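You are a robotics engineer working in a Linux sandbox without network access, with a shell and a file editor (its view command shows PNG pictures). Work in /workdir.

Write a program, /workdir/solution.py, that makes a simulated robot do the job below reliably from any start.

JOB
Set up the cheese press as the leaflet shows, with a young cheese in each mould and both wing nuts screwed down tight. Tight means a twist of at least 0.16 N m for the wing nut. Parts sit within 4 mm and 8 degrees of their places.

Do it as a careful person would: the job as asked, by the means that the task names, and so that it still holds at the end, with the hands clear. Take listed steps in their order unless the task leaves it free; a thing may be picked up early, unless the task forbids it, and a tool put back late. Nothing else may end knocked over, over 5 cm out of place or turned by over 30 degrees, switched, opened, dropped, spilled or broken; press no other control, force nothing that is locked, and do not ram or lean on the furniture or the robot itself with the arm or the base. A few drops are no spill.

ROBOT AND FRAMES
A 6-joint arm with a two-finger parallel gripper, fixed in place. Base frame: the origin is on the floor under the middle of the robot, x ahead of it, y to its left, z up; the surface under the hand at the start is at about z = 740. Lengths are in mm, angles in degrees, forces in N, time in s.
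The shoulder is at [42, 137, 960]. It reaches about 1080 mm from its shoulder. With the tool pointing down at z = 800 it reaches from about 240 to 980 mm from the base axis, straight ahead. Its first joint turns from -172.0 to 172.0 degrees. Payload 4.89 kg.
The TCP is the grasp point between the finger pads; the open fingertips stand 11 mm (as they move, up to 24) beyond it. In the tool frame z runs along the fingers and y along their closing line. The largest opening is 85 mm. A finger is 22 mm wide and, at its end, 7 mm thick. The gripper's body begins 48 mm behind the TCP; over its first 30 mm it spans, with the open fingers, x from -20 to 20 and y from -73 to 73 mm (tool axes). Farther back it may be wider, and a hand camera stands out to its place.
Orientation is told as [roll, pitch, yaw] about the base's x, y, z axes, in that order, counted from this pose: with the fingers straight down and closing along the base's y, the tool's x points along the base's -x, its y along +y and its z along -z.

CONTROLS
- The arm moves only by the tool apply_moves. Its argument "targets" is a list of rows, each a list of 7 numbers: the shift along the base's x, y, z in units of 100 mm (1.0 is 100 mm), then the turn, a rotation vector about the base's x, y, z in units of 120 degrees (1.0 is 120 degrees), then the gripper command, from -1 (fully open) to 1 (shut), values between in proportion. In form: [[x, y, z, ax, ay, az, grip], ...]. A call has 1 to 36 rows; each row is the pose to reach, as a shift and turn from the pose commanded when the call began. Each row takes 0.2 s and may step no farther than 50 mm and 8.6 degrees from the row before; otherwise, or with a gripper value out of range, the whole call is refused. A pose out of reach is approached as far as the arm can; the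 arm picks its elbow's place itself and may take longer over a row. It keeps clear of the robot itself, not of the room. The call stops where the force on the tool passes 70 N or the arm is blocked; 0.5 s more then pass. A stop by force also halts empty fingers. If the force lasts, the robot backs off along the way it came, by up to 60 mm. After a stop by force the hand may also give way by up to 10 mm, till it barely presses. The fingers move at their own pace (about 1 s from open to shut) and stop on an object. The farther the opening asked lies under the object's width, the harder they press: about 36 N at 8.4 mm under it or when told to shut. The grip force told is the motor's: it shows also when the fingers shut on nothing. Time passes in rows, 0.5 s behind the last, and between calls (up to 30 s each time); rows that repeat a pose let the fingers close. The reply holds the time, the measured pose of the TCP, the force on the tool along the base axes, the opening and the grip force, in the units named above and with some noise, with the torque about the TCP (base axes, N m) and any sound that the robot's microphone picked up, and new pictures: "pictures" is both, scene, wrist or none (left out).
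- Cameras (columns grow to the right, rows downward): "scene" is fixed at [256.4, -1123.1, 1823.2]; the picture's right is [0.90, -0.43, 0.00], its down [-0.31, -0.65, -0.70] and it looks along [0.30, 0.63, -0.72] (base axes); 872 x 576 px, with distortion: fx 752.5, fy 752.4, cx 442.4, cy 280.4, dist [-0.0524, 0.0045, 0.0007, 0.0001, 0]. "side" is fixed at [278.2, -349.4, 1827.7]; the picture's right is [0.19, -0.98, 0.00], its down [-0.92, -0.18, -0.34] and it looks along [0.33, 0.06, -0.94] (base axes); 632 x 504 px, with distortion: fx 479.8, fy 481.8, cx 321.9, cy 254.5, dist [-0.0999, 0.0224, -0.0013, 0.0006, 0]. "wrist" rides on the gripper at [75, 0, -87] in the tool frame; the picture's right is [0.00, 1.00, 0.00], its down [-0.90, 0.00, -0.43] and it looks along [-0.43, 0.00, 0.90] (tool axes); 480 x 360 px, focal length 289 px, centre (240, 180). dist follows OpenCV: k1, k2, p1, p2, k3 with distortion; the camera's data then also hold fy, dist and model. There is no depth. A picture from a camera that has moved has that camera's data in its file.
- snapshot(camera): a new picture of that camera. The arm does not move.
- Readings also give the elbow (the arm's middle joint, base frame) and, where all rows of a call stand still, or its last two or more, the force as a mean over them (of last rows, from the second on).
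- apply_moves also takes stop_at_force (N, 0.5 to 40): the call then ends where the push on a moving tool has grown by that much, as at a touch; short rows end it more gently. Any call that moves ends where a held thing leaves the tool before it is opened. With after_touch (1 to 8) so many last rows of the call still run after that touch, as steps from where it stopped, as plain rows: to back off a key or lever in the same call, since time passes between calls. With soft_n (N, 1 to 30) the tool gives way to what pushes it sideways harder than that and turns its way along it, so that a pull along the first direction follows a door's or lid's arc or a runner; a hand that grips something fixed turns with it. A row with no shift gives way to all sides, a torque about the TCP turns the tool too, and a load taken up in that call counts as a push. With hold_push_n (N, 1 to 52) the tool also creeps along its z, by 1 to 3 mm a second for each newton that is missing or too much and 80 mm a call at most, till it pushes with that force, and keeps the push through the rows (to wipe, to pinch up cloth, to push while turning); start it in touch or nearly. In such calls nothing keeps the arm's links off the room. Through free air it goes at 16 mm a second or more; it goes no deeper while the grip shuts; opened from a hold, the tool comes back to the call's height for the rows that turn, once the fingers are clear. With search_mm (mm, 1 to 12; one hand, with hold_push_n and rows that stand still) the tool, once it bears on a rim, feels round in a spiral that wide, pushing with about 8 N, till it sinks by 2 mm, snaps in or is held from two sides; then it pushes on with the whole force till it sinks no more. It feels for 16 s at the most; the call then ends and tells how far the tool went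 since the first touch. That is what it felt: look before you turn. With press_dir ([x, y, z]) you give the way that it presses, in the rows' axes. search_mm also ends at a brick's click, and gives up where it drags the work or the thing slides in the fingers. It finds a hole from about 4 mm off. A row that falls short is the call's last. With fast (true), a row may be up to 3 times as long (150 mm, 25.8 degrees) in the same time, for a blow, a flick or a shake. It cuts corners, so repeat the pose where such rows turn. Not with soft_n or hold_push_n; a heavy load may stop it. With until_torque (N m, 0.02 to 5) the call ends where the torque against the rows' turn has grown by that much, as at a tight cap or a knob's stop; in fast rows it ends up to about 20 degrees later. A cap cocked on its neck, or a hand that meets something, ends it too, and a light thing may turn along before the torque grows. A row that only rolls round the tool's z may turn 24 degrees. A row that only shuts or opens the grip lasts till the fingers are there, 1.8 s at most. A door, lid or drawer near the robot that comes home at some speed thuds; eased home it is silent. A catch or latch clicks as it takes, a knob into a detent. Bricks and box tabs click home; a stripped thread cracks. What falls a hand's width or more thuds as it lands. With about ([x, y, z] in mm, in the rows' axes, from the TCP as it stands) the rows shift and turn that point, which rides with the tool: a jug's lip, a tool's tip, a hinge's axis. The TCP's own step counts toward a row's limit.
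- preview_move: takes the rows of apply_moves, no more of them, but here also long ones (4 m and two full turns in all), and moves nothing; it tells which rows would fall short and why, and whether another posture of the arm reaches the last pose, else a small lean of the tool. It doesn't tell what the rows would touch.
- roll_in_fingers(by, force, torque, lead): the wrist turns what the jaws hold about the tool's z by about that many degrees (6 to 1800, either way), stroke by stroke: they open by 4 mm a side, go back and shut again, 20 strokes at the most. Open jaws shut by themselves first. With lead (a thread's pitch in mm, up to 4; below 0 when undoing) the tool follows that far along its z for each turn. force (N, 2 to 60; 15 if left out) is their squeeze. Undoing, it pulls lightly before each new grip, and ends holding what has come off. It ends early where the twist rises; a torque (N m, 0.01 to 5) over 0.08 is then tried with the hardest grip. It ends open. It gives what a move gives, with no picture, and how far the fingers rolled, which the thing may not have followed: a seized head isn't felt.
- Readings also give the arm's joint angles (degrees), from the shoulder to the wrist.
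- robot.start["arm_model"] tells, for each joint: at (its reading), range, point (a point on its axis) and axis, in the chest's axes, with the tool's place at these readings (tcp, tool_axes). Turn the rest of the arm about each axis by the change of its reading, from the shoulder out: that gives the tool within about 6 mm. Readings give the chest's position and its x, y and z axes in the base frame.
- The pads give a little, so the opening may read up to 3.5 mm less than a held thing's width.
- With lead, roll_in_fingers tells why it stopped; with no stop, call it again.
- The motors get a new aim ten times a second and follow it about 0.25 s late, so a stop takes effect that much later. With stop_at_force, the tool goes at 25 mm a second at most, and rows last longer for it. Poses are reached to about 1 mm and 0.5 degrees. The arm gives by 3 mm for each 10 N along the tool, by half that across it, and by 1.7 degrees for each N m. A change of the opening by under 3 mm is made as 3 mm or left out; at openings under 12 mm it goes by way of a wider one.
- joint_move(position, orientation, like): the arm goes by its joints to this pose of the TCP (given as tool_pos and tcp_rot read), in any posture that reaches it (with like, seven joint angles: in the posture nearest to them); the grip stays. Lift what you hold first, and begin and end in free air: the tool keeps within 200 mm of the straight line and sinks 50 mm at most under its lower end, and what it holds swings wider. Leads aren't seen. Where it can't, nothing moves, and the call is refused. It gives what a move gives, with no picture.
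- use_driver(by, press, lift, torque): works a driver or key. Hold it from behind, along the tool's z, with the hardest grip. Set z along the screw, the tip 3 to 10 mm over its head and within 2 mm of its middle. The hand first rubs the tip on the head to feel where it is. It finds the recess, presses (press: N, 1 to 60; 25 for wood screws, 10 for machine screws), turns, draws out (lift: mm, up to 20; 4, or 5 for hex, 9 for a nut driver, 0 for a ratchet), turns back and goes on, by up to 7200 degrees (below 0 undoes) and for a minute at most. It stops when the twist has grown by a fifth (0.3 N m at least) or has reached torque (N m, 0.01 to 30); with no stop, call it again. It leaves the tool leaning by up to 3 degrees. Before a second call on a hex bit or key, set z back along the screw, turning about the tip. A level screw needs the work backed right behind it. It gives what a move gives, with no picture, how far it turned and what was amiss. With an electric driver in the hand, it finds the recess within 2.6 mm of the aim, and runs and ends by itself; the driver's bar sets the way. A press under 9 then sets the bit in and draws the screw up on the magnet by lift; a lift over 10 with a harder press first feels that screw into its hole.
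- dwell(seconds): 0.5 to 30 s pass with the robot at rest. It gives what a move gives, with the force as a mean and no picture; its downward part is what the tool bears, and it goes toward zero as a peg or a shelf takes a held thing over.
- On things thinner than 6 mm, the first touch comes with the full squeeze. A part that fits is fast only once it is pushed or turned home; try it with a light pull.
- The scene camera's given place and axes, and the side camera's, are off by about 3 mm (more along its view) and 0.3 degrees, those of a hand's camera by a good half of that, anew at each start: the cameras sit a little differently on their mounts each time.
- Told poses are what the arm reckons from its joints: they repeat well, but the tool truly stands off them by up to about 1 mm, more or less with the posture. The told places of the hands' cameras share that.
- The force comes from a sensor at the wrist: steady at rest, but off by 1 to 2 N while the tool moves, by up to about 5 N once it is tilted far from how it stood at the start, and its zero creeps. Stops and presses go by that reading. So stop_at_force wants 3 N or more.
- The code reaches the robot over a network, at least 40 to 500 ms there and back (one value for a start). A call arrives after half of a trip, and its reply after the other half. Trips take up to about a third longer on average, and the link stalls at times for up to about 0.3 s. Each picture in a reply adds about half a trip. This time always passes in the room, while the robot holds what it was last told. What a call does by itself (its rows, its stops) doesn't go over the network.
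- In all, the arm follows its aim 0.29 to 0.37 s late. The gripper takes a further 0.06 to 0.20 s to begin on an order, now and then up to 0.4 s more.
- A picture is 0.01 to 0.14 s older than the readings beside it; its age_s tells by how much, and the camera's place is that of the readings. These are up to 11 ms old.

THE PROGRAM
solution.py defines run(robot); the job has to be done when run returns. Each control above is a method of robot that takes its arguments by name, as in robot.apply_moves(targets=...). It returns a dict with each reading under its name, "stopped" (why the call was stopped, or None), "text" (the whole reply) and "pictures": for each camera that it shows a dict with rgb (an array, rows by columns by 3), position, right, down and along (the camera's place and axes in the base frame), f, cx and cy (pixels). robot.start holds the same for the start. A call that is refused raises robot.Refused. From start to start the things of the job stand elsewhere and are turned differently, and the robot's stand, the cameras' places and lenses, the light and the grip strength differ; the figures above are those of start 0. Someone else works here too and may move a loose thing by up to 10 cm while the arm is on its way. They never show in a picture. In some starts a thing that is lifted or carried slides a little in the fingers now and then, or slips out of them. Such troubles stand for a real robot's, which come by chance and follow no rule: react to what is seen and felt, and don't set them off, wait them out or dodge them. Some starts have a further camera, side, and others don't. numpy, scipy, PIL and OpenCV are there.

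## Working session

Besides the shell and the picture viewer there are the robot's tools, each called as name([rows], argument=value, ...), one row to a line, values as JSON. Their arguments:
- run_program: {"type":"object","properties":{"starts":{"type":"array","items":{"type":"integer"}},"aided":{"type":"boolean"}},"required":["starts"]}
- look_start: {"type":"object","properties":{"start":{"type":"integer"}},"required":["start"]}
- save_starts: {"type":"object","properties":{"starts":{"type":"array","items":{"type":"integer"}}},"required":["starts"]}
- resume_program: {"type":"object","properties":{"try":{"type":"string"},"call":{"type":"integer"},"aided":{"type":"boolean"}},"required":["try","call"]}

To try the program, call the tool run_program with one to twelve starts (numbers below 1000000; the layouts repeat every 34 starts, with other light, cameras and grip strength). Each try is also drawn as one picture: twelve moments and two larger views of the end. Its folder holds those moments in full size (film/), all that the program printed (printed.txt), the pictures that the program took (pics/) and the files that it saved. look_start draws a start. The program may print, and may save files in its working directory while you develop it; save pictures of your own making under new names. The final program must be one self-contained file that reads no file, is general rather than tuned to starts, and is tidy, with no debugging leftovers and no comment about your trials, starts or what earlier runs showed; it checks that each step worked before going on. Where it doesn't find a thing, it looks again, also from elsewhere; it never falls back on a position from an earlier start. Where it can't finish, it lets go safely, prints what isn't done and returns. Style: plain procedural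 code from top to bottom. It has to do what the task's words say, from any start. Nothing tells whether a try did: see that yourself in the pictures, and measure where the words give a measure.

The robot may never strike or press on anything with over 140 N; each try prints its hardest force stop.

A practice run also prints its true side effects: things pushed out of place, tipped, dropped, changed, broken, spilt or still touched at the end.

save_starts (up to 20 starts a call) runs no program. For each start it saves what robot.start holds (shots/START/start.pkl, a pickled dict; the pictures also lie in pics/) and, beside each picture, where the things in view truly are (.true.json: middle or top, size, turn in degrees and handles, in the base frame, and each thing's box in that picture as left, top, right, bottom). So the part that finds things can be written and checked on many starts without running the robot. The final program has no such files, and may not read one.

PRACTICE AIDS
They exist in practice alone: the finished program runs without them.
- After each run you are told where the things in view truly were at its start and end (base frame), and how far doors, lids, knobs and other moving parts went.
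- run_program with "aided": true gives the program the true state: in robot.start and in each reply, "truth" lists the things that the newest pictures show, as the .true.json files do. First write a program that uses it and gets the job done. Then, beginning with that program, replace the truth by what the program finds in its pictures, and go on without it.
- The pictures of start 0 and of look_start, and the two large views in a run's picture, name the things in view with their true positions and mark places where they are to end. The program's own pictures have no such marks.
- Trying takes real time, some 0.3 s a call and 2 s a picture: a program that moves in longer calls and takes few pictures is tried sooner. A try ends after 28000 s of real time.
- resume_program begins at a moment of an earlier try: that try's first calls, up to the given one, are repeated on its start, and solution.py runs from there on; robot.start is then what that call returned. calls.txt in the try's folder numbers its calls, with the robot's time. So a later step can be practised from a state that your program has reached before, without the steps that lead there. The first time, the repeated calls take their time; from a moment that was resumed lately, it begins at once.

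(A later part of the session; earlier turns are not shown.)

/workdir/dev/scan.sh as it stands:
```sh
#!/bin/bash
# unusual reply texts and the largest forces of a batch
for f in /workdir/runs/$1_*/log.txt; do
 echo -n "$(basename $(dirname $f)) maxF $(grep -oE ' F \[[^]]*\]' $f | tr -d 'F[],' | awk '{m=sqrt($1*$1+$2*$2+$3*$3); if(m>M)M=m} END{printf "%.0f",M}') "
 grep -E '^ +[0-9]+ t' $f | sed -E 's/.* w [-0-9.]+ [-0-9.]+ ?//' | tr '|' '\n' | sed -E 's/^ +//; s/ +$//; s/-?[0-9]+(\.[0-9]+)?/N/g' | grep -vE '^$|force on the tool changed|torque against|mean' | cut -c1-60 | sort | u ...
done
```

```bash
cd /workdir/dev; tail -25 mock.py; ls ../shots | tr '\n' ' '; (OMP_NUM_THREADS=1 timeout 560 python3 mock.py $(seq 0 16) > m1.txt 2>&1 &  OMP_NUM_THREADS=1 timeout 560 python3 mock.py $(seq 17 33) > m2.txt 2>&1; wait); cat m1.txt m2.txt | cut -c1-220
```

```text
        log.append(f'DRAG {part.shape.name} {touch.shift.round()} c{touch.cost:.0f}'); sol.aim_at(part,touch); part.p=part.p+touch.shift
    def tk(part,grip):
        if grip and (grip.tilt or grip.cost or clearance(stance(grip.tool)[None],hand_balls(grip.opening),others(part))[0]<5): log.append(f'{part.shape.name[-4:]}:{grip.tilt}L{np.degrees(np.arcsin(abs(grip.tool.R[2,1]))):.0f}>{tilt_of(grip.release):.0f}/w{grip.width:.0f}/c{grip.cost:.0f}/g{clearance(stance(grip.tool)[None],hand_balls(grip.opening),others(part))[0]:.0f}')
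        TK(part,grip)
    world.survey=[]; sol.find_mouth=lambda *a:None; sol.check_grasp=lambda v:None; sol.drag_clear=dc; sol.see_grasp=lambda *a:setattr(world,'grasp',compose(inverse(world.tool),world.held)) or 1; sol.find_everything=fe; sol.look=look; sol.fit=lambda *a,**k:1; sol.support=lambda *a,**k:1; sol.check_seated=cs; sol.insist=ins; sol.take=tk
    sol.start_thread=lambda: sol.spin(-240,20); sol.screw_down=lambda n:None; sol.print=lambda *a:None
    t=time.time(); sol.run(r); print(n,f'sim {r.t:.0f}s calls {r.calls} pics {r.pics} cpu {time.time()-t:.0f}',' '.join(log),flush=True)
def why(st,b,parts):
    a=arm_at(st[None]); c=np.vstack([a.balls[0],st[:3]+b[:,:3]@a.R[0].T]); r=np.r_[a.radii,b[:,3]]
    if not a.reached[0]: return f'unreached bend {a.bend[0]:.0f} {np.degrees(st[3:]).round()}'
    L=[(c[:,2]-740-r+15*(r<8),'table'),(world.wall-c[:,0]-r,'wall')]+[(distance_to([o],c,90)-r,o.shape.name) for o in parts]
    d,n=min(L,key=lambda l:l[0].min()); return f'{d.min():.0f} {n} ball{d.argmin()}'
PP=sol.plan_path
def pp(start,goal,balls,parts):
    c=PP(start,goal,balls,parts)
    if c is None and os.environ.get('V'):
        a,b=stance(start),stance(goal); print('  from',a[:3].round(),np.degrees(a[3:]).round(),why(a,balls,parts),'to',b[:3].round(),np.degrees(b[3:]).round(),why(b,balls,parts))
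        for h in 740+np.array([150,210,270,340,440]):
            cs=[a,raised(a,h,0),raised(b,h,0),b]; path=np.vstack([np.linspace(c,d,20) for c,d in zip(cs,cs[1:])]); g=clearance(path,balls,parts); k=g.argmin(); print('     ',h,k,path[k,:3].round(),why(path[k],balls,parts))
        os.environ['V']=os.environ['V'][1:]
    return c
import os
sol.plan_path=pp
TK=sol.take
for n in map(int,sys.argv[1:]): mock(n)
0 1 10 11 12 13 14 15 16 17 18 19 2 20 21 22 23 24 25 26 27 28 29 3 30 31 32 33 34 35 36 37 38 39 4 5 52 6 7 8 9 0 sim 478s calls 192 pics 84 cpu 4  nut:0L0>32/w44/c19/g17  nut:12L0>90/w44/c5/g13  nut:30L0>0/w44/c12/g9
1 sim 478s calls 193 pics 84 cpu 6 ower:-54L0>0/w28/c26/g10  nut:0L0>32/w44/c19/g17  nut:0L0>32/w44/c19/g17
2 sim 473s calls 193 pics 84 cpu 7 eese:-16L0>0/w51/c6/g22  nut:0L0>32/w44/c19/g17  nut:0L0>32/w44/c19/g17
3 sim 469s calls 192 pics 84 cpu 6 ould:-28L0>0/w60/c11/g12  nut:30L0>0/w44/c12/g18  nut:0L0>32/w44/c19/g17
4 sim 467s calls 192 pics 84 cpu 7 ower:20L0>0/w28/c8/g30  nut:30L0>0/w44/c12/g10  nut:0L0>32/w44/c19/g17
5 sim 452s calls 182 pics 79 cpu 3  nut:0L0>32/w44/c19/g17  nut:-30L0>24/w44/c26/g18
6 sim 462s calls 191 pics 84 cpu 6 ring:-16L0>0/w20/c6/g28  nut:0L0>32/w44/c19/g17  nut:0L0>32/w44/c19/g17 bar:0L0>0/w36/c0/g4
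7 sim 456s calls 181 pics 79 cpu 4  nut:0L0>32/w44/c19/g9  nut:0L0>32/w44/c19/g10 ring:0L0>0/w20/c0/g4
8 sim 510s calls 202 pics 89 cpu 5  nut:4L5>90/w44/c17/g17  nut:30L0>0/w44/c12/g14  nut:24L0>90/w44/c10/g12  nut:30L0>0/w44/c12/g9
9 sim 526s calls 214 pics 94 cpu 9 eese:32L0>0/w51/c13/g21 ring:12L0>0/w20/c5/g28  nut:0L0>32/w44/c19/g17  nut:0L0>32/w44/c19/g17
10 sim 480s calls 193 pics 84 cpu 8 ould:-12L0>0/w60/c5/g30  nut:30L0>0/w44/c12/g18  nut:30L0>0/w44/c12/g18
11 sim 507s calls 205 pics 89 cpu 10 ould:-60L0>0/w60/c24/g9  nut:35L0>0/w44/c14/g14  nut:30L0>0/w44/c12/g13 ring:20L0>0/w20/c8/g20
12 sim 455s calls 182 pics 79 cpu 4  nut:30L0>0/w44/c12/g18  nut:30L0>0/w44/c12/g18 bar:0L0>0/w36/c0/g3
13 sim 570s calls 230 pics 100 cpu 10 bar:-16L0>0/w36/c6/g17 ower:36L0>0/w28/c14/g14 ring:-52L0>0/w20/c21/g3  nut:20L0>90/w19/c33/g9  nut:30L0>0/w44/c12/g4  nut:30L0>0/w44/c12/g18
14 sim 459s calls 182 pics 79 cpu 4  nut:30L0>0/w44/c12/g11  nut:30L0>0/w44/c12/g18
15 sim 477s calls 194 pics 84 cpu 6 ower:-24L0>0/w28/c10/g30  nut:0L0>32/w44/c19/g17  nut:30L0>0/w44/c12/g18
16 sim 470s calls 191 pics 84 cpu 6 ould:20L0>0/w60/c8/g30  nut:0L0>32/w44/c19/g17  nut:0L0>32/w44/c19/g17 bar:0L0>0/w36/c0/g3
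17 sim 494s calls 195 pics 85 cpu 4 bar:-16L5>0/w36/c61/g14  nut:0L0>32/w44/c19/g13  nut:30L0>0/w44/c12/g18
18 sim 537s calls 217 pics 94 cpu 9 ould:-16L0>0/w60/c6/g30 ower:-58L0>0/w28/c23/g5  nut:-24L5>90/w44/c47/g4  nut:0L0>32/w44/c19/g11  nut:30L0>0/w44/c12/g10 bar:0L0>0/w36/c0/g4
19 sim 485s calls 202 pics 89 cpu 8 eese:36L0>0/w51/c14/g17  nut:0L0>32/w44/c19/g17  nut:0L0>32/w44/c19/g14  nut:-16L0>0/w44/c6/g7
20 sim 475s calls 193 pics 84 cpu 6 ower:-28L0>0/w28/c11/g14  nut:30L0>0/w44/c12/g14  nut:30L0>0/w44/c12/g12
21 sim 504s calls 204 pics 89 cpu 7 ower:-20L0>0/w28/c8/g21  nut:-28L5>90/w44/c26/g8  nut:-30L0>24/w44/c26/g15  nut:30L0>0/w44/c12/g18
22 sim 539s calls 216 pics 95 cpu 15 bar:-20L0>0/w36/c8/g13 ower:-60L10>0/w28/c58/g1 [8s] ring:28L0>0/w20/c11/g27  nut:0L0>32/w44/c19/g11  nut:30L0>0/w44/c12/g8
23 sim 473s calls 191 pics 84 cpu 7 eese:-16L0>0/w51/c6/g30  nut:30L0>0/w44/c12/g18  nut:0L0>32/w44/c19/g17
24 sim 452s calls 182 pics 79 cpu 4  nut:0L0>32/w44/c19/g17  nut:30L0>0/w44/c12/g18
25 sim 528s calls 215 pics 94 cpu 14 ould:-24L0>0/w60/c10/g28 ring:-8L0>0/w20/c3/g16  nut:30L0>0/w44/c12/g18 ring:-16L0>0/w20/c6/g14  nut:30L0>0/w44/c12/g18
26 sim 474s calls 192 pics 84 cpu 6 eese:-20L0>0/w51/c8/g28  nut:30L0>0/w44/c12/g18  nut:0L0>32/w44/c19/g15
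27 sim 490s calls 200 pics 89 cpu 6 ower:32L0>0/w28/c13/g30  nut:0L0>32/w44/c19/g17  nut:-12L5>90/w44/c20/g17  nut:0L0>32/w44/c19/g17
28 sim 521s calls 215 pics 95 cpu 7 bar:-24L0>0/w36/c10/g14 ower:-12L0>0/w28/c5/g30  nut:0L0>32/w44/c19/g17  nut:0L0>32/w44/c19/g17
29 sim 523s calls 212 pics 92 cpu 7 DRAG bar [-23. -10.   0.] c19 bar:0L5>0/w36/c15/g16 eese:16L0>0/w51/c6/g30  nut:30L0>0/w44/c12/g18  nut:0L0>32/w44/c19/g17
30 sim 538s calls 217 pics 94 cpu 9 ould:-24L25>0/w4/c85/g13 ower:20L0>0/w28/c8/g23  nut:-20L0>90/w44/c8/g4  nut:30L0>0/w44/c12/g18  nut:0L0>32/w44/c19/g17
31 sim 502s calls 202 pics 89 cpu 6 ower:-58L0>0/w28/c23/g10  nut:-28L0>90/w44/c11/g5  nut:30L0>0/w44/c12/g18  nut:0L0>32/w44/c19/g17
32 sim 449s calls 181 pics 79 cpu 3  nut:30L0>0/w44/c12/g18  nut:0L0>32/w44/c19/g15
33 sim 453s calls 182 pics 79 cpu 3  nut:15L0>24/w44/c20/g13  nut:30L0>0/w44/c12/g18
```

run_program(starts=[219,220,221,223,224,227,228,230,231,232,236,204])

```text
start 219: the program ran to its end; ended at 1121 s after 530 calls; force stops 0; side effects: none; picture: runs/033_start219/film.png
truly, at the start (base frame, mm): cheese press slate middle [722.0, 316.0, 834.0], turned -91.0 degrees; whey tray middle [462.0, 439.0, 750.0], turned 104.0 degrees; cheese mould middle [697.0, 616.0, 775.0], turned 139.0 degrees; young cheese middle [630.0, 518.0, 760.0], turned -65.0 degrees; beech follower middle [945.0, 398.0, 768.0], turned -39.0 degrees; press spring middle [613.0, 639.0, 756.0], turned -46.0 degrees; cheese mould middle [573.0, 272.0, 775.0], turned -81.0 degrees; young cheese middle [662.0, -2.0, 760.0], turned -160.0 degrees; beech follower middle [741.0, 111.0, 768.0], turned -173.0 degrees; press spring middle [471.0, 137.0, 756.0], turned 54.0 degrees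; oak press bar middle [833.0, 363.0, 748.0], turned -92.0 degrees; wing nut middle [764.0, 509.0, 749.0], turned -128.0 degrees; wing nut middle [764.0, -14.0, 749.0], turned 9.0 degrees
truly, at the end (base frame, mm): cheese press slate middle [722.0, 316.0, 834.0], turned -91.0 degrees; whey tray middle [722.0, 316.0, 776.0], turned 89.0 degrees; cheese mould middle [722.0, 270.0, 805.0], turned 139.0 degrees; young cheese middle [722.0, 269.0, 794.0], turned -63.0 degrees; beech follower middle [721.0, 271.0, 842.0], turned -45.0 degrees; press spring middle [720.0, 199.0, 902.0], turned -74.0 degrees; cheese mould middle [721.0, 361.0, 805.0], turned -90.0 degrees; young cheese middle [721.0, 362.0, 794.0], turned -136.0 degrees; beech follower middle [721.0, 361.0, 842.0], turned -154.0 degrees; press spring middle [725.0, 431.0, 902.0], turned 74.0 degrees; oak press bar middle [722.0, 315.0, 878.0], turned -91.0 degrees; wing nut middle [720.0, 200.0, 930.0], turned -113.0 degrees; wing nut middle [724.0, 432.0, 930.0], turned 42.0 degrees
wing nut tightened to 0.29 N m
wing nut tightened to 0.26 N m
The press is set up.
sim 1120.7 cpu 33

start 220: the program ran to its end; ended at 931 s after 492 calls; force stops 0; side effects: none; picture: runs/033_start220/film.png
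truly, at the start (base frame, mm): cheese press slate middle [739.0, 170.0, 834.0], turned -88.0 degrees; whey tray middle [460.0, 215.0, 750.0], turned 32.0 degrees; cheese mould middle [925.0, 394.0, 775.0], turned 149.0 degrees; young cheese middle [640.0, 509.0, 760.0], turned -120.0 degrees; beech follower middle [798.0, 430.0, 768.0], turned 131.0 degrees; press spring middle [488.0, 396.0, 756.0], turned 148.0 degrees; cheese mould middle [772.0, -222.0, 775.0], turned 117.0 degrees; young cheese middle [560.0, 22.0, 760.0], turned 126.0 degrees; beech follower middle [918.0, 230.0, 768.0], turned -34.0 degrees; press spring middle [551.0, -43.0, 756.0], turned -59.0 degrees; oak press bar middle [838.0, 200.0, 748.0], turned -90.0 degrees; wing nut middle [545.0, 508.0, 749.0], turned 147.0 degrees; wing nut middle [831.0, -53.0, 749.0], turned -90.0 degrees
truly, at the end (base frame, mm): cheese press slate middle [739.0, 170.0, 834.0], turned -88.0 degrees; whey tray middle [739.0, 170.0, 776.0], turned 92.0 degrees; cheese mould middle [741.0, 124.0, 805.0], turned 179.0 degrees; young cheese middle [741.0, 125.0, 794.0], turned -148.0 degrees; beech follower middle [741.0, 124.0, 842.0], turned 111.0 degrees; press spring middle [736.0, 287.0, 902.0], turned 126.0 degrees; cheese mould middle [738.0, 215.0, 805.0], turned 157.0 degrees; young cheese middle [738.0, 216.0, 794.0], turned 144.0 degrees; beech follower middle [738.0, 215.0, 842.0], turned -34.0 degrees; press spring middle [743.0, 54.0, 902.0], turned -49.0 degrees; oak press bar middle [739.0, 170.0, 878.0], turned -88.0 degrees; wing nut middle [736.0, 286.0, 930.0], turned 29.0 degrees; wing nut middle [742.0, 54.0, 930.0], turned -167.0 degrees
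wing nut tightened to 0.27 N m
wing nut tightened to 0.27 N m
The press is set up.
sim 931.0 cpu 36

start 221: the program ran to its end; ended at 1175 s after 528 calls; force stops 0; side effects: none; picture: runs/033_start221/film.png
truly, at the start (base frame, mm): cheese press slate middle [792.0, 176.0, 834.0], turned -88.0 degrees; whey tray middle [499.0, 78.0, 750.0], turned 105.0 degrees; cheese mould middle [635.0, 249.0, 775.0], turned -22.0 degrees; young cheese middle [811.0, 396.0, 760.0], turned -125.0 degrees; beech follower middle [693.0, 639.0, 768.0], turned -105.0 degrees; press spring middle [716.0, 412.0, 756.0], turned -107.0 degrees; cheese mould middle [680.0, -154.0, 775.0], turned -53.0 degrees; young cheese middle [546.0, -159.0, 760.0], turned -168.0 degrees; beech follower middle [803.0, -38.0, 768.0], turned -42.0 degrees; press spring middle [924.0, 142.0, 756.0], turned 50.0 degrees; oak press bar middle [912.0, 547.0, 748.0], turned -86.0 degrees; wing nut middle [777.0, 480.0, 749.0], turned 122.0 degrees; wing nut middle [650.0, 88.0, 749.0], turned -97.0 degrees
truly, at the end (base frame, mm): cheese press slate middle [792.0, 177.0, 834.0], turned -88.0 degrees; whey tray middle [792.0, 177.0, 776.0], turned 93.0 degrees; cheese mould middle [790.0, 222.0, 805.0], turned -31.0 degrees; young cheese middle [789.0, 223.0, 794.0], turned -115.0 degrees; beech follower middle [790.0, 222.0, 842.0], turned -135.0 degrees; press spring middle [797.0, 60.0, 902.0], turned -137.0 degrees; cheese mould middle [794.0, 133.0, 805.0], turned 10.0 degrees; young cheese middle [793.0, 133.0, 794.0], turned -115.0 degrees; beech follower middle [794.0, 132.0, 842.0], turned -18.0 degrees; press spring middle [789.0, 292.0, 902.0],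 turned 60.0 degrees; oak press bar middle [792.0, 175.0, 878.0], turned -88.0 degrees; wing nut middle [788.0, 292.0, 930.0], turned 30.0 degrees; wing nut middle [797.0, 61.0, 930.0], turned -166.0 degrees
Trouble: the tray has left the fingers.
Trouble: the wing nut has left the fingers.
wing nut tightened to 0.26 N m
wing nut tightened to 0.25 N m
The press is set up.
sim 1174.5 cpu 34

start 223: the program ran to its end; ended at 1027 s after 541 calls; force stops 0; side effects: none; picture: runs/033_start223/film.png
truly, at the start (base frame, mm): cheese press slate middle [682.0, 379.0, 834.0], turned -96.0 degrees; whey tray middle [506.0, 456.0, 750.0], turned 99.0 degrees; cheese mould middle [583.0, 623.0, 775.0], turned -81.0 degrees; young cheese middle [763.0, 746.0, 760.0], turned 141.0 degrees; beech follower middle [718.0, 603.0, 768.0], turned -60.0 degrees; press spring middle [575.0, 733.0, 756.0], turned 9.0 degrees; cheese mould middle [617.0, 127.0, 775.0], turned 93.0 degrees; young cheese middle [454.0, 118.0, 760.0], turned -53.0 degrees; beech follower middle [517.0, 300.0, 768.0], turned -16.0 degrees; press spring middle [717.0, 184.0, 756.0], turned 117.0 degrees; oak press bar middle [792.0, 448.0, 748.0], turned 89.0 degrees; wing nut middle [478.0, 665.0, 749.0], turned 56.0 degrees; wing nut middle [559.0, 219.0, 749.0], turned -127.0 degrees
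truly, at the end (base frame, mm): cheese press slate middle [682.0, 379.0, 834.0], turned -96.0 degrees; whey tray middle [682.0, 379.0, 776.0], turned 84.0 degrees; cheese mould middle [686.0, 424.0, 805.0], turned -109.0 degrees; young cheese middle [676.0, 335.0, 794.0], turned 130.0 degrees; beech follower middle [677.0, 333.0, 842.0], turned -60.0 degrees; press spring middle [692.0, 494.0, 902.0], turned -19.0 degrees; cheese mould middle [676.0, 334.0, 805.0], turned 122.0 degrees; young cheese middle [685.0, 424.0, 794.0], turned -42.0 degrees; beech follower middle [685.0, 424.0, 842.0], turned -16.0 degrees; press spring middle [670.0, 263.0, 902.0], turned 128.0 degrees; oak press bar middle [682.0, 380.0, 878.0], turned 84.0 degrees; wing nut middle [693.0, 495.0, 930.0], turned -134.0 degrees; wing nut middle [670.0, 264.0, 930.0], turned 29.0 degrees
wing nut tightened to 0.26 N m
wing nut tightened to 0.26 N m
The press is set up.
sim 1026.7 cpu 31

start 224: the program ran to its end; ended at 1024 s after 515 calls; force stops 0; side effects: none; picture: runs/033_start224/film.png
truly, at the start (base frame, mm): cheese press slate middle [673.0, 350.0, 834.0], turned -90.0 degrees; whey tray middle [455.0, 444.0, 750.0], turned -105.0 degrees; cheese mould middle [452.0, 615.0, 775.0], turned 152.0 degrees; young cheese middle [638.0, 670.0, 760.0], turned 82.0 degrees; beech follower middle [895.0, 557.0, 768.0], turned -68.0 degrees; press spring middle [614.0, 576.0, 756.0], turned -154.0 degrees; cheese mould middle [413.0, 268.0, 775.0], turned 142.0 degrees; young cheese middle [681.0, 135.0, 760.0], turned -105.0 degrees; beech follower middle [498.0, 18.0, 768.0], turned 169.0 degrees; press spring middle [566.0, 35.0, 756.0], turned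 48.0 degrees; oak press bar middle [911.0, 314.0, 748.0], turned -145.0 degrees; wing nut middle [565.0, 346.0, 749.0], turned 101.0 degrees; wing nut middle [677.0, 61.0, 749.0], turned -79.0 degrees
truly, at the end (base frame, mm): cheese press slate middle [673.0, 350.0, 834.0], turned -90.0 degrees; whey tray middle [673.0, 349.0, 776.0], turned -90.0 degrees; cheese mould middle [673.0, 395.0, 805.0], turned 122.0 degrees; young cheese middle [673.0, 305.0, 794.0], turned 63.0 degrees; beech follower middle [673.0, 304.0, 842.0], turned -68.0 degrees; press spring middle [673.0, 234.0, 902.0], turned 180.0 degrees; cheese mould middle [673.0, 305.0, 805.0], turned 165.0 degrees; young cheese middle [672.0, 396.0, 794.0], turned -92.0 degrees; beech follower middle [673.0, 394.0, 842.0], turned -161.0 degrees; press spring middle [673.0, 466.0, 902.0], turned 88.0 degrees; oak press bar middle [673.0, 350.0, 878.0], turned -90.0 degrees; wing nut middle [673.0, 234.0, 930.0], turned -155.0 degrees; wing nut middle [673.0, 466.0, 930.0], turned -138.0 degrees
Trouble: the spring has shifted.
wing nut tightened to 0.26 N m
wing nut tightened to 0.25 N m
The press is set up.
sim 1024.0 cpu 35

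start 227: the program ran to its end; ended at 1115 s after 533 calls; force stops 0; side effects: none; picture: runs/033_start227/film.png
truly, at the start (base frame, mm): cheese press slate middle [623.0, 250.0, 834.0], turned -90.0 degrees; whey tray middle [454.0, 261.0, 750.0], turned -64.0 degrees; cheese mould middle [569.0, 569.0, 775.0], turned -124.0 degrees; young cheese middle [822.0, 569.0, 760.0], turned -85.0 degrees; beech follower middle [423.0, 436.0, 768.0], turned -97.0 degrees; press spring middle [449.0, 660.0, 756.0], turned 114.0 degrees; cheese mould middle [497.0, 67.0, 775.0], turned 70.0 degrees; young cheese middle [567.0, -115.0, 760.0], turned 90.0 degrees; beech follower middle [699.0, -66.0, 768.0], turned -85.0 degrees; press spring middle [732.0, 109.0, 756.0], turned -98.0 degrees; oak press bar middle [813.0, 374.0, 748.0], turned -43.0 degrees; wing nut middle [347.0, 455.0, 749.0], turned -112.0 degrees; wing nut middle [647.0, 13.0, 749.0], turned -127.0 degrees; cheese press leaflet middle [911.0, -50.0, 873.0], turned -91.0 degrees
truly, at the end (base frame, mm): cheese press slate middle [623.0, 250.0, 834.0], turned -90.0 degrees; whey tray middle [622.0, 250.0, 776.0], turned -90.0 degrees; cheese mould middle [622.0, 204.0, 805.0], turned -124.0 degrees; young cheese middle [622.0, 203.0, 794.0], turned -80.0 degrees; beech follower middle [621.0, 295.0, 842.0], turned -116.0 degrees; press spring middle [622.0, 365.0, 902.0], turned 82.0 degrees; cheese mould middle [621.0, 296.0, 805.0], turned 82.0 degrees; young cheese middle [620.0, 297.0, 794.0], turned 123.0 degrees; beech follower middle [622.0, 204.0, 842.0], turned -45.0 degrees; press spring middle [622.0, 134.0, 902.0], turned -99.0 degrees; oak press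 bar middle [622.0, 249.0, 878.0], turned -90.0 degrees; wing nut middle [622.0, 366.0, 930.0], turned 40.0 degrees; wing nut middle [623.0, 134.0, 930.0], turned 23.0 degrees
Trouble: the cheese is not where it was.
wing nut tightened to 0.25 N m
wing nut tightened to 0.25 N m
The press is set up.
sim 1114.3 cpu 33

start 228: the program ran to its end; ended at 1026 s after 502 calls; force stops 0; side effects: none; picture: runs/033_start228/film.png
truly, at the start (base frame, mm): cheese press slate middle [685.0, 274.0, 834.0], turned 88.0 degrees; whey tray middle [421.0, -152.0, 750.0], turned -10.0 degrees; cheese mould middle [563.0, 351.0, 775.0], turned -105.0 degrees; young cheese middle [523.0, 177.0, 760.0], turned -175.0 degrees; beech follower middle [639.0, 500.0, 768.0], turned -85.0 degrees; press spring middle [721.0, 512.0, 756.0], turned 107.0 degrees; cheese mould middle [584.0, -206.0, 775.0], turned 130.0 degrees; young cheese middle [418.0, 97.0, 760.0], turned 86.0 degrees; beech follower middle [473.0, 18.0, 768.0], turned -147.0 degrees; press spring middle [773.0, -92.0, 756.0], turned -175.0 degrees; oak press bar middle [879.0, 397.0, 748.0], turned 64.0 degrees; wing nut middle [574.0, 597.0, 749.0], turned 36.0 degrees; wing nut middle [667.0, 33.0, 749.0], turned -135.0 degrees
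truly, at the end (base frame, mm): cheese press slate middle [686.0, 274.0, 834.0], turned 88.0 degrees; whey tray middle [686.0, 274.0, 776.0], turned 87.0 degrees; cheese mould middle [684.0, 229.0, 805.0], turned -105.0 degrees; young cheese middle [689.0, 318.0, 794.0], turned -174.0 degrees; beech follower middle [688.0, 318.0, 842.0], turned -105.0 degrees; press spring middle [682.0, 158.0, 902.0], turned 66.0 degrees; cheese mould middle [689.0, 318.0, 805.0], turned -170.0 degrees; young cheese middle [684.0, 229.0, 794.0], turned 126.0 degrees; beech follower middle [684.0, 230.0, 842.0], turned -117.0 degrees; press spring middle [691.0, 390.0, 902.0], turned -136.0 degrees; oak press bar middle [685.0, 275.0, 878.0], turned 88.0 degrees; wing nut middle [690.0, 390.0, 930.0], turned -138.0 degrees; wing nut middle [681.0, 158.0, 930.0], turned -38.0 degrees
Trouble: the wing nut has shifted.
Trouble: the wing nut does not go in.
wing nut tightened to 0.27 N m
wing nut tightened to 0.25 N m
The press is set up.
sim 1025.7 cpu 34

start 230: the program ran to its end; ended at 1098 s after 517 calls; force stops 0; side effects: none; picture: runs/033_start230/film.png
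truly, at the start (base frame, mm): cheese press slate middle [634.0, 358.0, 834.0], turned -93.0 degrees; whey tray middle [496.0, 374.0, 750.0], turned -92.0 degrees; cheese mould middle [525.0, 584.0, 775.0], turned -40.0 degrees; young cheese middle [792.0, 579.0, 760.0], turned 126.0 degrees; beech follower middle [670.0, 657.0, 768.0], turned 109.0 degrees; press spring middle [565.0, 741.0, 756.0], turned 164.0 degrees; cheese mould middle [428.0, 206.0, 775.0], turned -136.0 degrees; young cheese middle [547.0, 98.0, 760.0], turned 116.0 degrees; beech follower middle [640.0, 110.0, 768.0], turned -155.0 degrees; press spring middle [496.0, -59.0, 756.0], turned 97.0 degrees; oak press bar middle [738.0, 350.0, 748.0], turned -90.0 degrees; wing nut middle [372.0, 452.0, 749.0], turned 40.0 degrees; wing nut middle [804.0, 273.0, 749.0], turned 90.0 degrees; cheese press leaflet middle [848.0, -24.0, 873.0], turned -94.0 degrees
truly, at the end (base frame, mm): cheese press slate middle [634.0, 358.0, 834.0], turned -93.0 degrees; whey tray middle [633.0, 358.0, 776.0], turned -93.0 degrees; cheese mould middle [630.0, 312.0, 805.0], turned -51.0 degrees; young cheese middle [630.0, 311.0, 794.0], turned 104.0 degrees; beech follower middle [635.0, 403.0, 842.0], turned 80.0 degrees; press spring middle [627.0, 243.0, 902.0], turned 134.0 degrees; cheese mould middle [636.0, 403.0, 805.0], turned -136.0 degrees; young cheese middle [636.0, 404.0, 794.0], turned 117.0 degrees; beech follower middle [629.0, 312.0, 842.0], turned -134.0 degrees; press spring middle [641.0, 475.0, 902.0], turned 147.0 degrees; oak press bar middle [634.0, 359.0, 878.0], turned -93.0 degrees; wing nut middle [641.0, 474.0, 930.0], turned -133.0 degrees; wing nut middle [627.0, 242.0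, 930.0], turned 30.0 degrees
Trouble: the wing nut has left the fingers.
Trouble: the cheese has left the fingers.
wing nut tightened to 0.25 N m
wing nut tightened to 0.26 N m
The press is set up.
sim 1097.2 cpu 39

start 231: the program ran to its end; ended at 1231 s after 573 calls; force stops 0; side effects: none; picture: runs/033_start231/film.png
truly, at the start (base frame, mm): cheese press slate middle [730.0, 214.0, 834.0], turned -86.0 degrees; whey tray middle [525.0, 184.0, 750.0], turned -143.0 degrees; cheese mould middle [512.0, 420.0, 775.0], turned -55.0 degrees; young cheese middle [619.0, 571.0, 760.0], turned -142.0 degrees; beech follower middle [850.0, 564.0, 768.0], turned -16.0 degrees; press spring middle [710.0, 433.0, 756.0], turned 10.0 degrees; cheese mould middle [681.0, 4.0, 775.0], turned -34.0 degrees; young cheese middle [744.0, -143.0, 760.0], turned -47.0 degrees; beech follower middle [587.0, -106.0, 768.0], turned 103.0 degrees; press spring middle [594.0, -4.0, 756.0], turned -92.0 degrees; oak press bar middle [855.0, 233.0, 748.0], turned -87.0 degrees; wing nut middle [773.0, 504.0, 749.0], turned 58.0 degrees; wing nut middle [981.0, 214.0, 749.0], turned 31.0 degrees
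truly, at the end (base frame, mm): cheese press slate middle [730.0, 214.0, 834.0], turned -86.0 degrees; whey tray middle [729.0, 214.0, 776.0], turned -87.0 degrees; cheese mould middle [732.0, 169.0, 805.0], turned -47.0 degrees; young cheese middle [732.0, 169.0, 794.0], turned -173.0 degrees; beech follower middle [732.0, 169.0, 842.0], turned -35.0 degrees; press spring middle [737.0, 99.0, 902.0], turned -21.0 degrees; cheese mould middle [727.0, 258.0, 805.0], turned -52.0 degrees; young cheese middle [726.0, 257.0, 794.0], turned -13.0 degrees; beech follower middle [726.0, 258.0, 842.0], turned 132.0 degrees; press spring middle [721.0, 330.0, 902.0], turned -58.0 degrees; oak press bar middle [729.0, 215.0, 878.0], turned -86.0 degrees; wing nut middle [738.0, 98.0, 930.0], turned -164.0 degrees; wing nut middle [722.0, 330.0, 930.0], turned -143.0 degrees
Trouble: the mould has shifted.
wing nut tightened to 0.25 N m
wing nut tightened to 0.25 N m
The press is set up.
sim 1230.4 cpu 36

start 232: the program ran to its end; ended at 1187 s after 611 calls; force stops 0; side effects: none; picture: runs/033_start232/film.png
truly, at the start (base frame, mm): cheese press slate middle [673.0, 300.0, 834.0], turned -90.0 degrees; whey tray middle [448.0, 167.0, 750.0], turned 1.0 degrees; cheese mould middle [490.0, 440.0, 775.0], turned -70.0 degrees; young cheese middle [439.0, 561.0, 760.0], turned -149.0 degrees; beech follower middle [877.0, 417.0, 768.0], turned -176.0 degrees; press spring middle [542.0, 365.0, 756.0], turned 50.0 degrees; cheese mould middle [604.0, 39.0, 775.0], turned 36.0 degrees; young cheese middle [465.0, 6.0, 760.0], turned -90.0 degrees; beech follower middle [739.0, 103.0, 768.0], turned 13.0 degrees; press spring middle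 [506.0, -66.0, 756.0], turned 19.0 degrees; oak press bar middle [837.0, 626.0, 748.0], turned -127.0 degrees; wing nut middle [682.0, 629.0, 749.0], turned 52.0 degrees; wing nut middle [819.0, 330.0, 749.0], turned 107.0 degrees; cheese press leaflet middle [903.0, -40.0, 873.0], turned -91.0 degrees
truly, at the end (base frame, mm): cheese press slate middle [673.0, 300.0, 834.0], turned -90.0 degrees; whey tray middle [672.0, 300.0, 776.0], turned 90.0 degrees; cheese mould middle [673.0, 344.0, 805.0], turned -102.0 degrees; young cheese middle [674.0, 343.0, 794.0], turned 165.0 degrees; beech follower middle [672.0, 254.0, 842.0], turned -176.0 degrees; press spring middle [673.0, 416.0, 902.0], turned 50.0 degrees; cheese mould middle [674.0, 255.0, 805.0], turned 93.0 degrees; young cheese middle [675.0, 254.0, 794.0], turned -48.0 degrees; beech follower middle [672.0, 345.0, 842.0], turned 33.0 degrees; press spring middle [672.0, 183.0, 902.0], turned 49.0 degrees; oak press bar middle [673.0, 299.0, 878.0], turned -90.0 degrees; wing nut middle [673.0, 184.0, 930.0], turned 23.0 degrees; wing nut middle [673.0, 416.0, 930.0], turned 44.0 degrees
Trouble: the mould is not where it was.
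wing nut tightened to 0.25 N m
wing nut tightened to 0.26 N m
The press is set up.
sim 1186.5 cpu 43

start 236: the program ran to its end; ended at 964 s after 480 calls; force stops 0; side effects: none; picture: runs/033_start236/film.png
truly, at the start (base frame, mm): cheese press slate middle [629.0, 310.0, 834.0], turned -86.0 degrees; whey tray middle [401.0, 273.0, 750.0], turned 177.0 degrees; cheese mould middle [691.0, 529.0, 775.0], turned 80.0 degrees; young cheese middle [429.0, 552.0, 760.0], turned 97.0 degrees; beech follower middle [581.0, 726.0, 768.0], turned 84.0 degrees; press spring middle [523.0, 628.0, 756.0], turned -43.0 degrees; cheese mould middle [639.0, 104.0, 775.0], turned 61.0 degrees; young cheese middle [499.0, 142.0, 760.0], turned -106.0 degrees; beech follower middle [837.0, 285.0, 768.0], turned -133.0 degrees; press spring middle [681.0, -18.0, 756.0], turned -82.0 degrees; oak press bar middle [738.0, 300.0, 748.0], turned -90.0 degrees; wing nut middle [506.0, 370.0, 749.0], turned -125.0 degrees; wing nut middle [879.0, 380.0, 749.0], turned -177.0 degrees; cheese press leaflet middle [885.0, -18.0, 873.0], turned -85.0 degrees
truly, at the end (base frame, mm): cheese press slate middle [629.0, 310.0, 834.0], turned -86.0 degrees; whey tray middle [630.0, 310.0, 776.0], turned 94.0 degrees; cheese mould middle [627.0, 356.0, 805.0], turned 10.0 degrees; young cheese middle [627.0, 357.0, 794.0], turned 55.0 degrees; beech follower middle [633.0, 266.0, 842.0], turned 64.0 degrees; press spring middle [637.0, 195.0, 902.0], turned -82.0 degrees; cheese mould middle [633.0, 266.0, 805.0], turned 71.0 degrees; young cheese middle [633.0, 266.0, 794.0], turned -88.0 degrees; beech follower middle [627.0, 356.0, 842.0], turned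 -144.0 degrees; press spring middle [622.0, 426.0, 902.0], turned -51.0 degrees; oak press bar middle [630.0, 311.0, 878.0], turned -86.0 degrees; wing nut middle [637.0, 194.0, 930.0], turned -153.0 degrees; wing nut middle [622.0, 426.0, 930.0], turned -135.0 degrees
wing nut tightened to 0.27 N m
wing nut tightened to 0.28 N m
The press is set up.
sim 963.3 cpu 26

start 204: the program ran to its end; ended at 1235 s after 669 calls; force stops 0; side effects: none; picture: runs/033_start204/film.png
truly, at the start (base frame, mm): cheese press slate middle [581.0, -173.0, 834.0], turned -97.0 degrees; whey tray middle [635.0, 123.0, 750.0], turned -119.0 degrees; cheese mould middle [388.0, 3.0, 775.0], turned 64.0 degrees; young cheese middle [893.0, 26.0, 760.0], turned -47.0 degrees; beech follower middle [462.0, 140.0, 768.0], turned -154.0 degrees; press spring middle [421.0, -122.0, 756.0], turned 176.0 degrees; cheese mould middle [534.0, -489.0, 775.0], turned -130.0 degrees; young cheese middle [596.0, -595.0, 760.0], turned 113.0 degrees; beech follower middle [432.0, -317.0, 768.0], turned -32.0 degrees; press spring middle [631.0, -418.0, 756.0], turned -22.0 degrees; oak press bar middle [741.0, -268.0, 748.0], turned -105.0 degrees; wing nut middle [755.0, -56.0, 749.0], turned -19.0 degrees; wing nut middle [530.0, -394.0, 749.0], turned 63.0 degrees
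truly, at the end (base frame, mm): cheese press slate middle [581.0, -173.0, 834.0], turned -97.0 degrees; whey tray middle [581.0, -172.0, 776.0], turned -97.0 degrees; cheese mould middle [586.0, -127.0, 805.0], turned 44.0 degrees; young cheese middle [577.0, -216.0, 794.0], turned -72.0 degrees; beech follower middle [462.0, 140.0, 768.0], turned -154.0 degrees; press spring middle [421.0, -122.0, 756.0], turned 176.0 degrees; cheese mould middle [577.0, -216.0, 805.0], turned -134.0 degrees; young cheese middle [577.0, -216.0, 850.0], turned 113.0 degrees; beech follower middle [432.0, -317.0, 768.0], turned -32.0 degrees; press spring middle [631.0, -418.0, 756.0], turned -22.0 degrees; oak press bar middle [741.0, -268.0, 748.0], turned -105.0 degrees; wing nut middle [754.0, 39.0, 751.0], turned 17.0 degrees; wing nut middle [504.0, -374.0, 751.0], turned 124.0 degrees
Trouble: the cheese has left the fingers.
Trouble: the cheese has left the fingers.
Trouble: the cheese has left the fingers.
Trouble: the cheese has left the fingers.
Trouble: the cheese does not sit in its place.
Trouble: the cheese does not sit in its place.
Trouble: the cheese does not sit in its place.
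Trouble: the cheese does not sit in its place.
Trouble: the cheese does not sit in its place.
Trouble: the cheese does not sit in its place.
Trouble: the cheese does not sit in its place.
Trouble: the cheese does not sit in its place.
Gave up: too many mishaps. Not done: put a cheese in a mould; set a follower on a cheese; measure the rods; lay the bar on the followers; slip a spring over a rod; start a wing nut on a rod; screw a wing nut down tight.
sim 1234.9 cpu 179
```

```bash
cd /workdir; dev/scan.sh 033; grep -n -E "cheese_shows|^check_seated cheese|^put_in cheese|^take|^insert|^put_down|^!!|^recover|^search|detect cheese" runs/033_start204/log.txt | sed -n 12,90p | cut -c1-150
```

```text
033_start204 maxF 5 [3 heard: thud] [4 stopped in row N: the held thing left the tool; the commande] 
033_start219 maxF 5 [1 stopped in row N: the held thing left the tool; the commande] [2 stopped in row N: the torque grew by the amount asked; the c] 
033_start220 maxF 5 [2 stopped in row N: the torque grew by the amount asked; the c] 
033_start221 maxF 6 [1 heard: thud] [2 stopped in row N: the held thing left the tool; the commande] [2 stopped in row N: the torque grew by the amount asked; the c] 
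033_start223 maxF 6 [2 stopped in row N: the torque grew by the amount asked; the c] 
033_start224 maxF 4 [1 stopped in row N: it sank and bears again, or is held from t] [2 stopped in row N: the torque grew by the amount asked; the c] [1 the tool went since the first touch: [N, N, N]] 
033_start227 maxF 5 [2 stopped in row N: the torque grew by the amount asked; the c] 
033_start228 maxF 5 [1 stopped in row N: it sank and bears again, or is held from t] [2 stopped in row N: the torque grew by the amount asked; the c] [1 the tool went since the first touch: [N, N, N]] 
033_start230 maxF 5 [2 stopped in row N: the held thing left the tool; the commande] [2 stopped in row N: the torque grew by the amount asked; the c] 
033_start231 maxF 6 [2 stopped in row N: the torque grew by the amount asked; the c] 
033_start232 maxF 6 [2 stopped in row N: the torque grew by the amount asked; the c] 
033_start236 maxF 5 [2 stopped in row N: the torque grew by the amount asked; the c] 
267:insert mould tray   cpu 22
284:take mould tilt0 c0 cpu 23
298:insert mould tray   cpu 23
314:put_in cheese mould  cpu 24
315:take cheese tilt0 c0 cpu 24
332:insert cheese mould   cpu 24
334:!! insert the cheese has left the fingers
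335:!! put_in the cheese has left the fingers
336:recover cpu 24
346:  detect cheese [([728.7, -97.9, 739.2], 0, 0)]
347:put_in cheese mould  cpu 25
348:take cheese tilt0 c0 cpu 25
365:!! take the cheese has left the fingers
366:!! put_in the cheese has left the fingers
367:recover cpu 25
377:  detect cheese [([723.7, -108.5, 739.2], 0, 0)]
378:put_in cheese mould  cpu 26
379:take cheese tilt0 c0 cpu 26
396:insert cheese mould   cpu 27
408:check_seated cheese mould  cpu 27
410:  cheese_shows True
411:put_in cheese mould  cpu 27
412:take cheese tilt0 c0 cpu 27
430:insert cheese mould   cpu 27
432:!! insert the cheese has left the fingers
433:!! put_in the cheese has left the fingers
434:recover cpu 27
444:  detect cheese [([615.0, -595.9, 739.2], 0, 0)]
445:put_in cheese mould  cpu 29
446:take cheese tilt0 c0 cpu 29
463:insert cheese mould   cpu 29
465:!! insert the cheese has left the fingers
466:!! put_in the cheese has left the fingers
467:recover cpu 29
477:  detect cheese []
478:search_table cpu 30
491:  detect cheese []
492:  detect cheese []
505:  detect cheese []
506:  detect cheese []
519:  detect cheese []
520:  detect cheese []
521:put_in cheese mould  cpu 48
524:check_seated cheese mould  cpu 48
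526:  cheese_shows False
533:  cheese_shows False
534:  cheese_shows False
535:  cheese_shows False
536:!! check_seated the cheese does not sit in its place
537:!! put_in the cheese does not sit in its place
538:recover cpu 48
548:  detect cheese []
549:search_table cpu 49
562:  detect cheese []
563:  detect cheese []
576:  detect cheese []
577:  detect cheese []
590:  detect cheese []
591:  detect cheese []
592:put_in cheese mould  cpu 64
595:check_seated cheese mould  cpu 64
597:  cheese_shows False
604:  cheese_shows False
605:  cheese_shows False
606:  cheese_shows False
607:!! check_seated the cheese does not sit in its place
608:!! put_in the cheese does not sit in its place
609:recover cpu 64
619:  detect cheese []
620:search_table cpu 65
633:  detect cheese []
634:  detect cheese []
647:  detect cheese []
648:  detect cheese []
661:  detect cheese []
662:  detect cheese []
663:put_in cheese mould  cpu 85
666:check_seated cheese mould  cpu 85
668:  cheese_shows False
```

View /workdir/runs/033_start204/film.png

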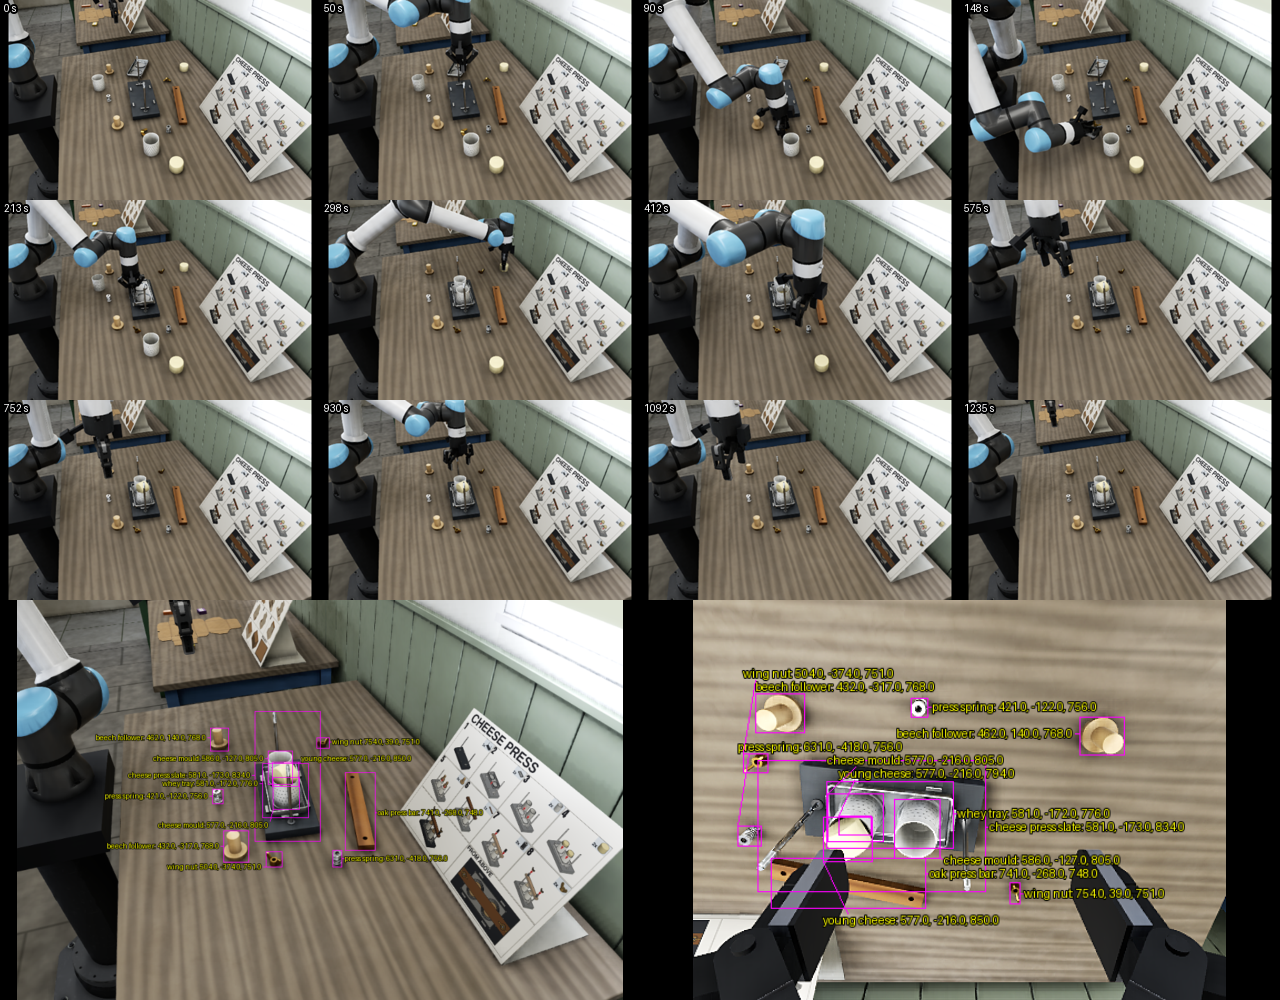

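```bash
cd /workdir; sed -n '322,334p;356,365p;386,402p;421,432p;454,466p' runs/033_start204/log.txt | grep -v -E "^  (fit|lower)|LOOK" | sed -E 's/; the commande.*//' | cut -c1-200; echo; grep -B6 -m1 "insert the cheese has left\|take the cheese has left" runs/033_start230/log.txt | cut -c1-200;  grep -h -A1 "the held thing left" runs/033_start219/log.txt | cut -c1-260
```

```text
    144 t292.7 n13 stop_=5 [892.8, 24.9, 778.2] [0.1, -0.1, -28.1] F [0.4, -0.4, -0.5] T 0.01 w 65.6 0.0 
    146 t294.6 n2 [892.8, 24.9, 778.4] [0.1, -0.1, -28.1] F [0.4, -0.4, -0.3] T 0.0 w 51.3 3.5 
    147 t296.0 n2 [892.8, 24.9, 778.4] [0.1, -0.1, -28.1] F [0.6, -0.5, -0.2] T 0.02 w 55.1 0.1 
    148 t297.6 n2 [892.8, 24.9, 778.5] [0.1, -0.1, -28.1] F [0.6, -0.2, -0.2] T 0.03 w 51.3 4.1 
    150 t299.2 n3 [892.6, 24.9, 808.4] [0.1, -0.1, -28.1] F [0.6, -0.3, -1.5] T 0.0 w 51.3 4.2 
insert cheese mould   cpu 24
    151 t302.6 n17 [661.6, -151.8, 899.3] [0.5, 0.0, -40.4] F [0.7, 0.6, -0.1] T 0.01 w 49.3 0.1 heard: thud | stopped in row 13: the held thing left the tool
!! insert the cheese has left the fingers
    167 t329.7 n2 [728.2, -98.8, 778.4] [0.1, 0.0, 111.6] F [0.5, -0.2, 0.8] T 0.01 w 50.7 1.6 
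    168 t331.1 n2 [728.2, -98.8, 778.4] [0.1, 0.0, 111.6] F [0.3, -0.1, 0.8] T 0.02 w 54.7 0.2 
    169 t332.5 n2 [728.2, -98.8, 778.4] [0.1, 0.0, 111.6] F [0.2, 0.1, 0.6] T 0.01 w 50.7 4.2 
    171 t334.3 n3 [728.3, -98.9, 808.5] [0.1, 0.0, 111.6] F [0.7, 0.0, -0.7] T -0.01 w 49.0 0.0 stopped in row 3: the held thing left the tool
!! take the cheese has left the fingers
    185 t360.0 n13 stop_=5 [723.6, -108.1, 778.3] [0.0, 0.2, -39.2] F [0.5, -0.1, 0.0] T 0.01 w 65.3 0.0 
    187 t361.9 n2 [723.7, -108.1, 778.5] [0.0, 0.2, -39.2] F [0.6, 0.1, -0.1] T 0.0 w 51.3 3.6 
    188 t363.4 n2 [723.7, -108.1, 778.5] [0.0, 0.2, -39.2] F [0.7, -0.1, -0.1] T 0.01 w 54.7 0.1 
    189 t365.0 n2 [723.7, -108.1, 778.5] [0.0, 0.2, -39.2] F [0.4, 0.1, 0.1] T 0.01 w 51.3 4.6 
    191 t366.6 n3 [723.7, -108.1, 808.6] [0.0, 0.1, -39.2] F [0.5, 0.0, -1.8] T -0.02 w 51.3 4.3 
insert cheese mould   cpu 27
    192 t370.8 n17 [574.9, -217.6, 903.4] [0.0, 0.5, -49.4] F [0.7, 0.1, -0.8] T 0.01 w 51.3 4.3 
  check_grasp support 0.79/0.79 grasp [-0.6, 0.1, 39.3] 
  check_base slate support 0.82
    204 t392.2 n2 [594.6, -595.5, 778.0] [-0.1, -0.2, -67.8] F [0.7, 0.0, 0.9] T 0.01 w 51.3 3.3 
    205 t393.5 n2 [594.6, -595.5, 778.0] [-0.1, -0.2, -67.8] F [0.8, 0.1, 0.9] T 0.01 w 55.1 0.0 
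    206 t394.9 n2 [594.6, -595.5, 778.1] [-0.1, -0.2, -67.8] F [1.0, 0.0, 1.0] T 0.01 w 51.3 3.9 
    207 t396.1 n2 [594.6, -595.5, 778.1] [-0.1, -0.2, -67.8] F [0.7, 0.2, 0.7] T 0.0 w 55.1 0.1 
    208 t397.5 n2 [594.6, -595.5, 778.2] [-0.1, -0.2, -67.8] F [0.8, -0.1, 0.8] T 0.01 w 51.3 5.0 
    210 t399.2 n3 [594.9, -595.5, 808.4] [-0.1, -0.2, -67.8] F [0.7, 0.2, -1.4] T 0.0 w 51.3 5.0 
insert cheese mould   cpu 27
    211 t401.2 n28 [595.0, -595.3, 1003.2] [-0.1, -0.3, -67.8] F [1.0, 0.1, -0.2] T 0.0 w 49.3 0.1 heard: thud | stopped in row 7: the held thing left the tool
!! insert the cheese has left the fingers
    227 t428.6 n2 [614.3, -596.5, 778.3] [0.0, -0.3, 33.2] F [0.2, 0.2, 0.8] T 0.02 w 51.3 2.0 
    228 t430.0 n2 [614.3, -596.5, 778.2] [0.0, -0.3, 33.2] F [0.7, 0.4, 0.8] T 0.0 w 54.7 0.1 
    229 t431.4 n2 [614.4, -596.5, 778.3] [-0.1, -0.3, 33.2] F [0.9, -0.1, 0.8] T 0.02 w 50.7 4.5 
    231 t433.0 n3 [614.4, -596.3, 808.5] [-0.1, -0.3, 33.2] F [0.6, 0.1, -1.4] T -0.02 w 50.7 4.2 
insert cheese mould   cpu 29
    232 t437.6 n28 [590.8, -211.6, 1009.4] [-0.3, -0.2, 30.8] F [0.5, -0.3, -1.1] T -0.01 w 49.6 1.4 stopped in row 19: the held thing left the tool
!! insert the cheese has left the fingers
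!! put_in the cheese has left the fingers

    170 t345.5 n2 [434.4, 533.1, 778.4] [-0.3, -0.1, 54.9] F [-0.6, 0.5, 0.4] T -0.02 w 51.2 4.2 
    171 LOOK 55
  fit cheese v1 [1, 0.5, 0.1, 0.3, 0.3, 1] s=0.81 moved [0.0, 0.0, -0.0] [0.0, -0.0, -0.0] at [434.7, 533.1, 739.5] 
    172 t347.3 n3 [434.2, 532.8, 808.6] [-0.3, -0.1, 54.9] F [-0.7, -0.4, -0.7] T -0.06 w 51.2 3.9 
insert cheese mould   cpu 26
    173 t348.9 n15 [434.7, 533.1, 889.1] [-0.3, -0.2, 54.9] F [-0.7, 0.2, -0.3] T -0.05 w 49.3 0.0 stopped in row 5: the held thing left the tool; the commanded pose is now the measured one
!! insert the cheese has left the fingers
    154 t334.5 n2 [662.3, -1.6, 778.7] [0.1, -0.1, 29.4] F [0.8, 0.0, -0.5] T 0.0 w 50.8 4.3 stopped in row 2: the held thing left the tool; the commanded pose is now the measured one
    155 LOOK 52
```

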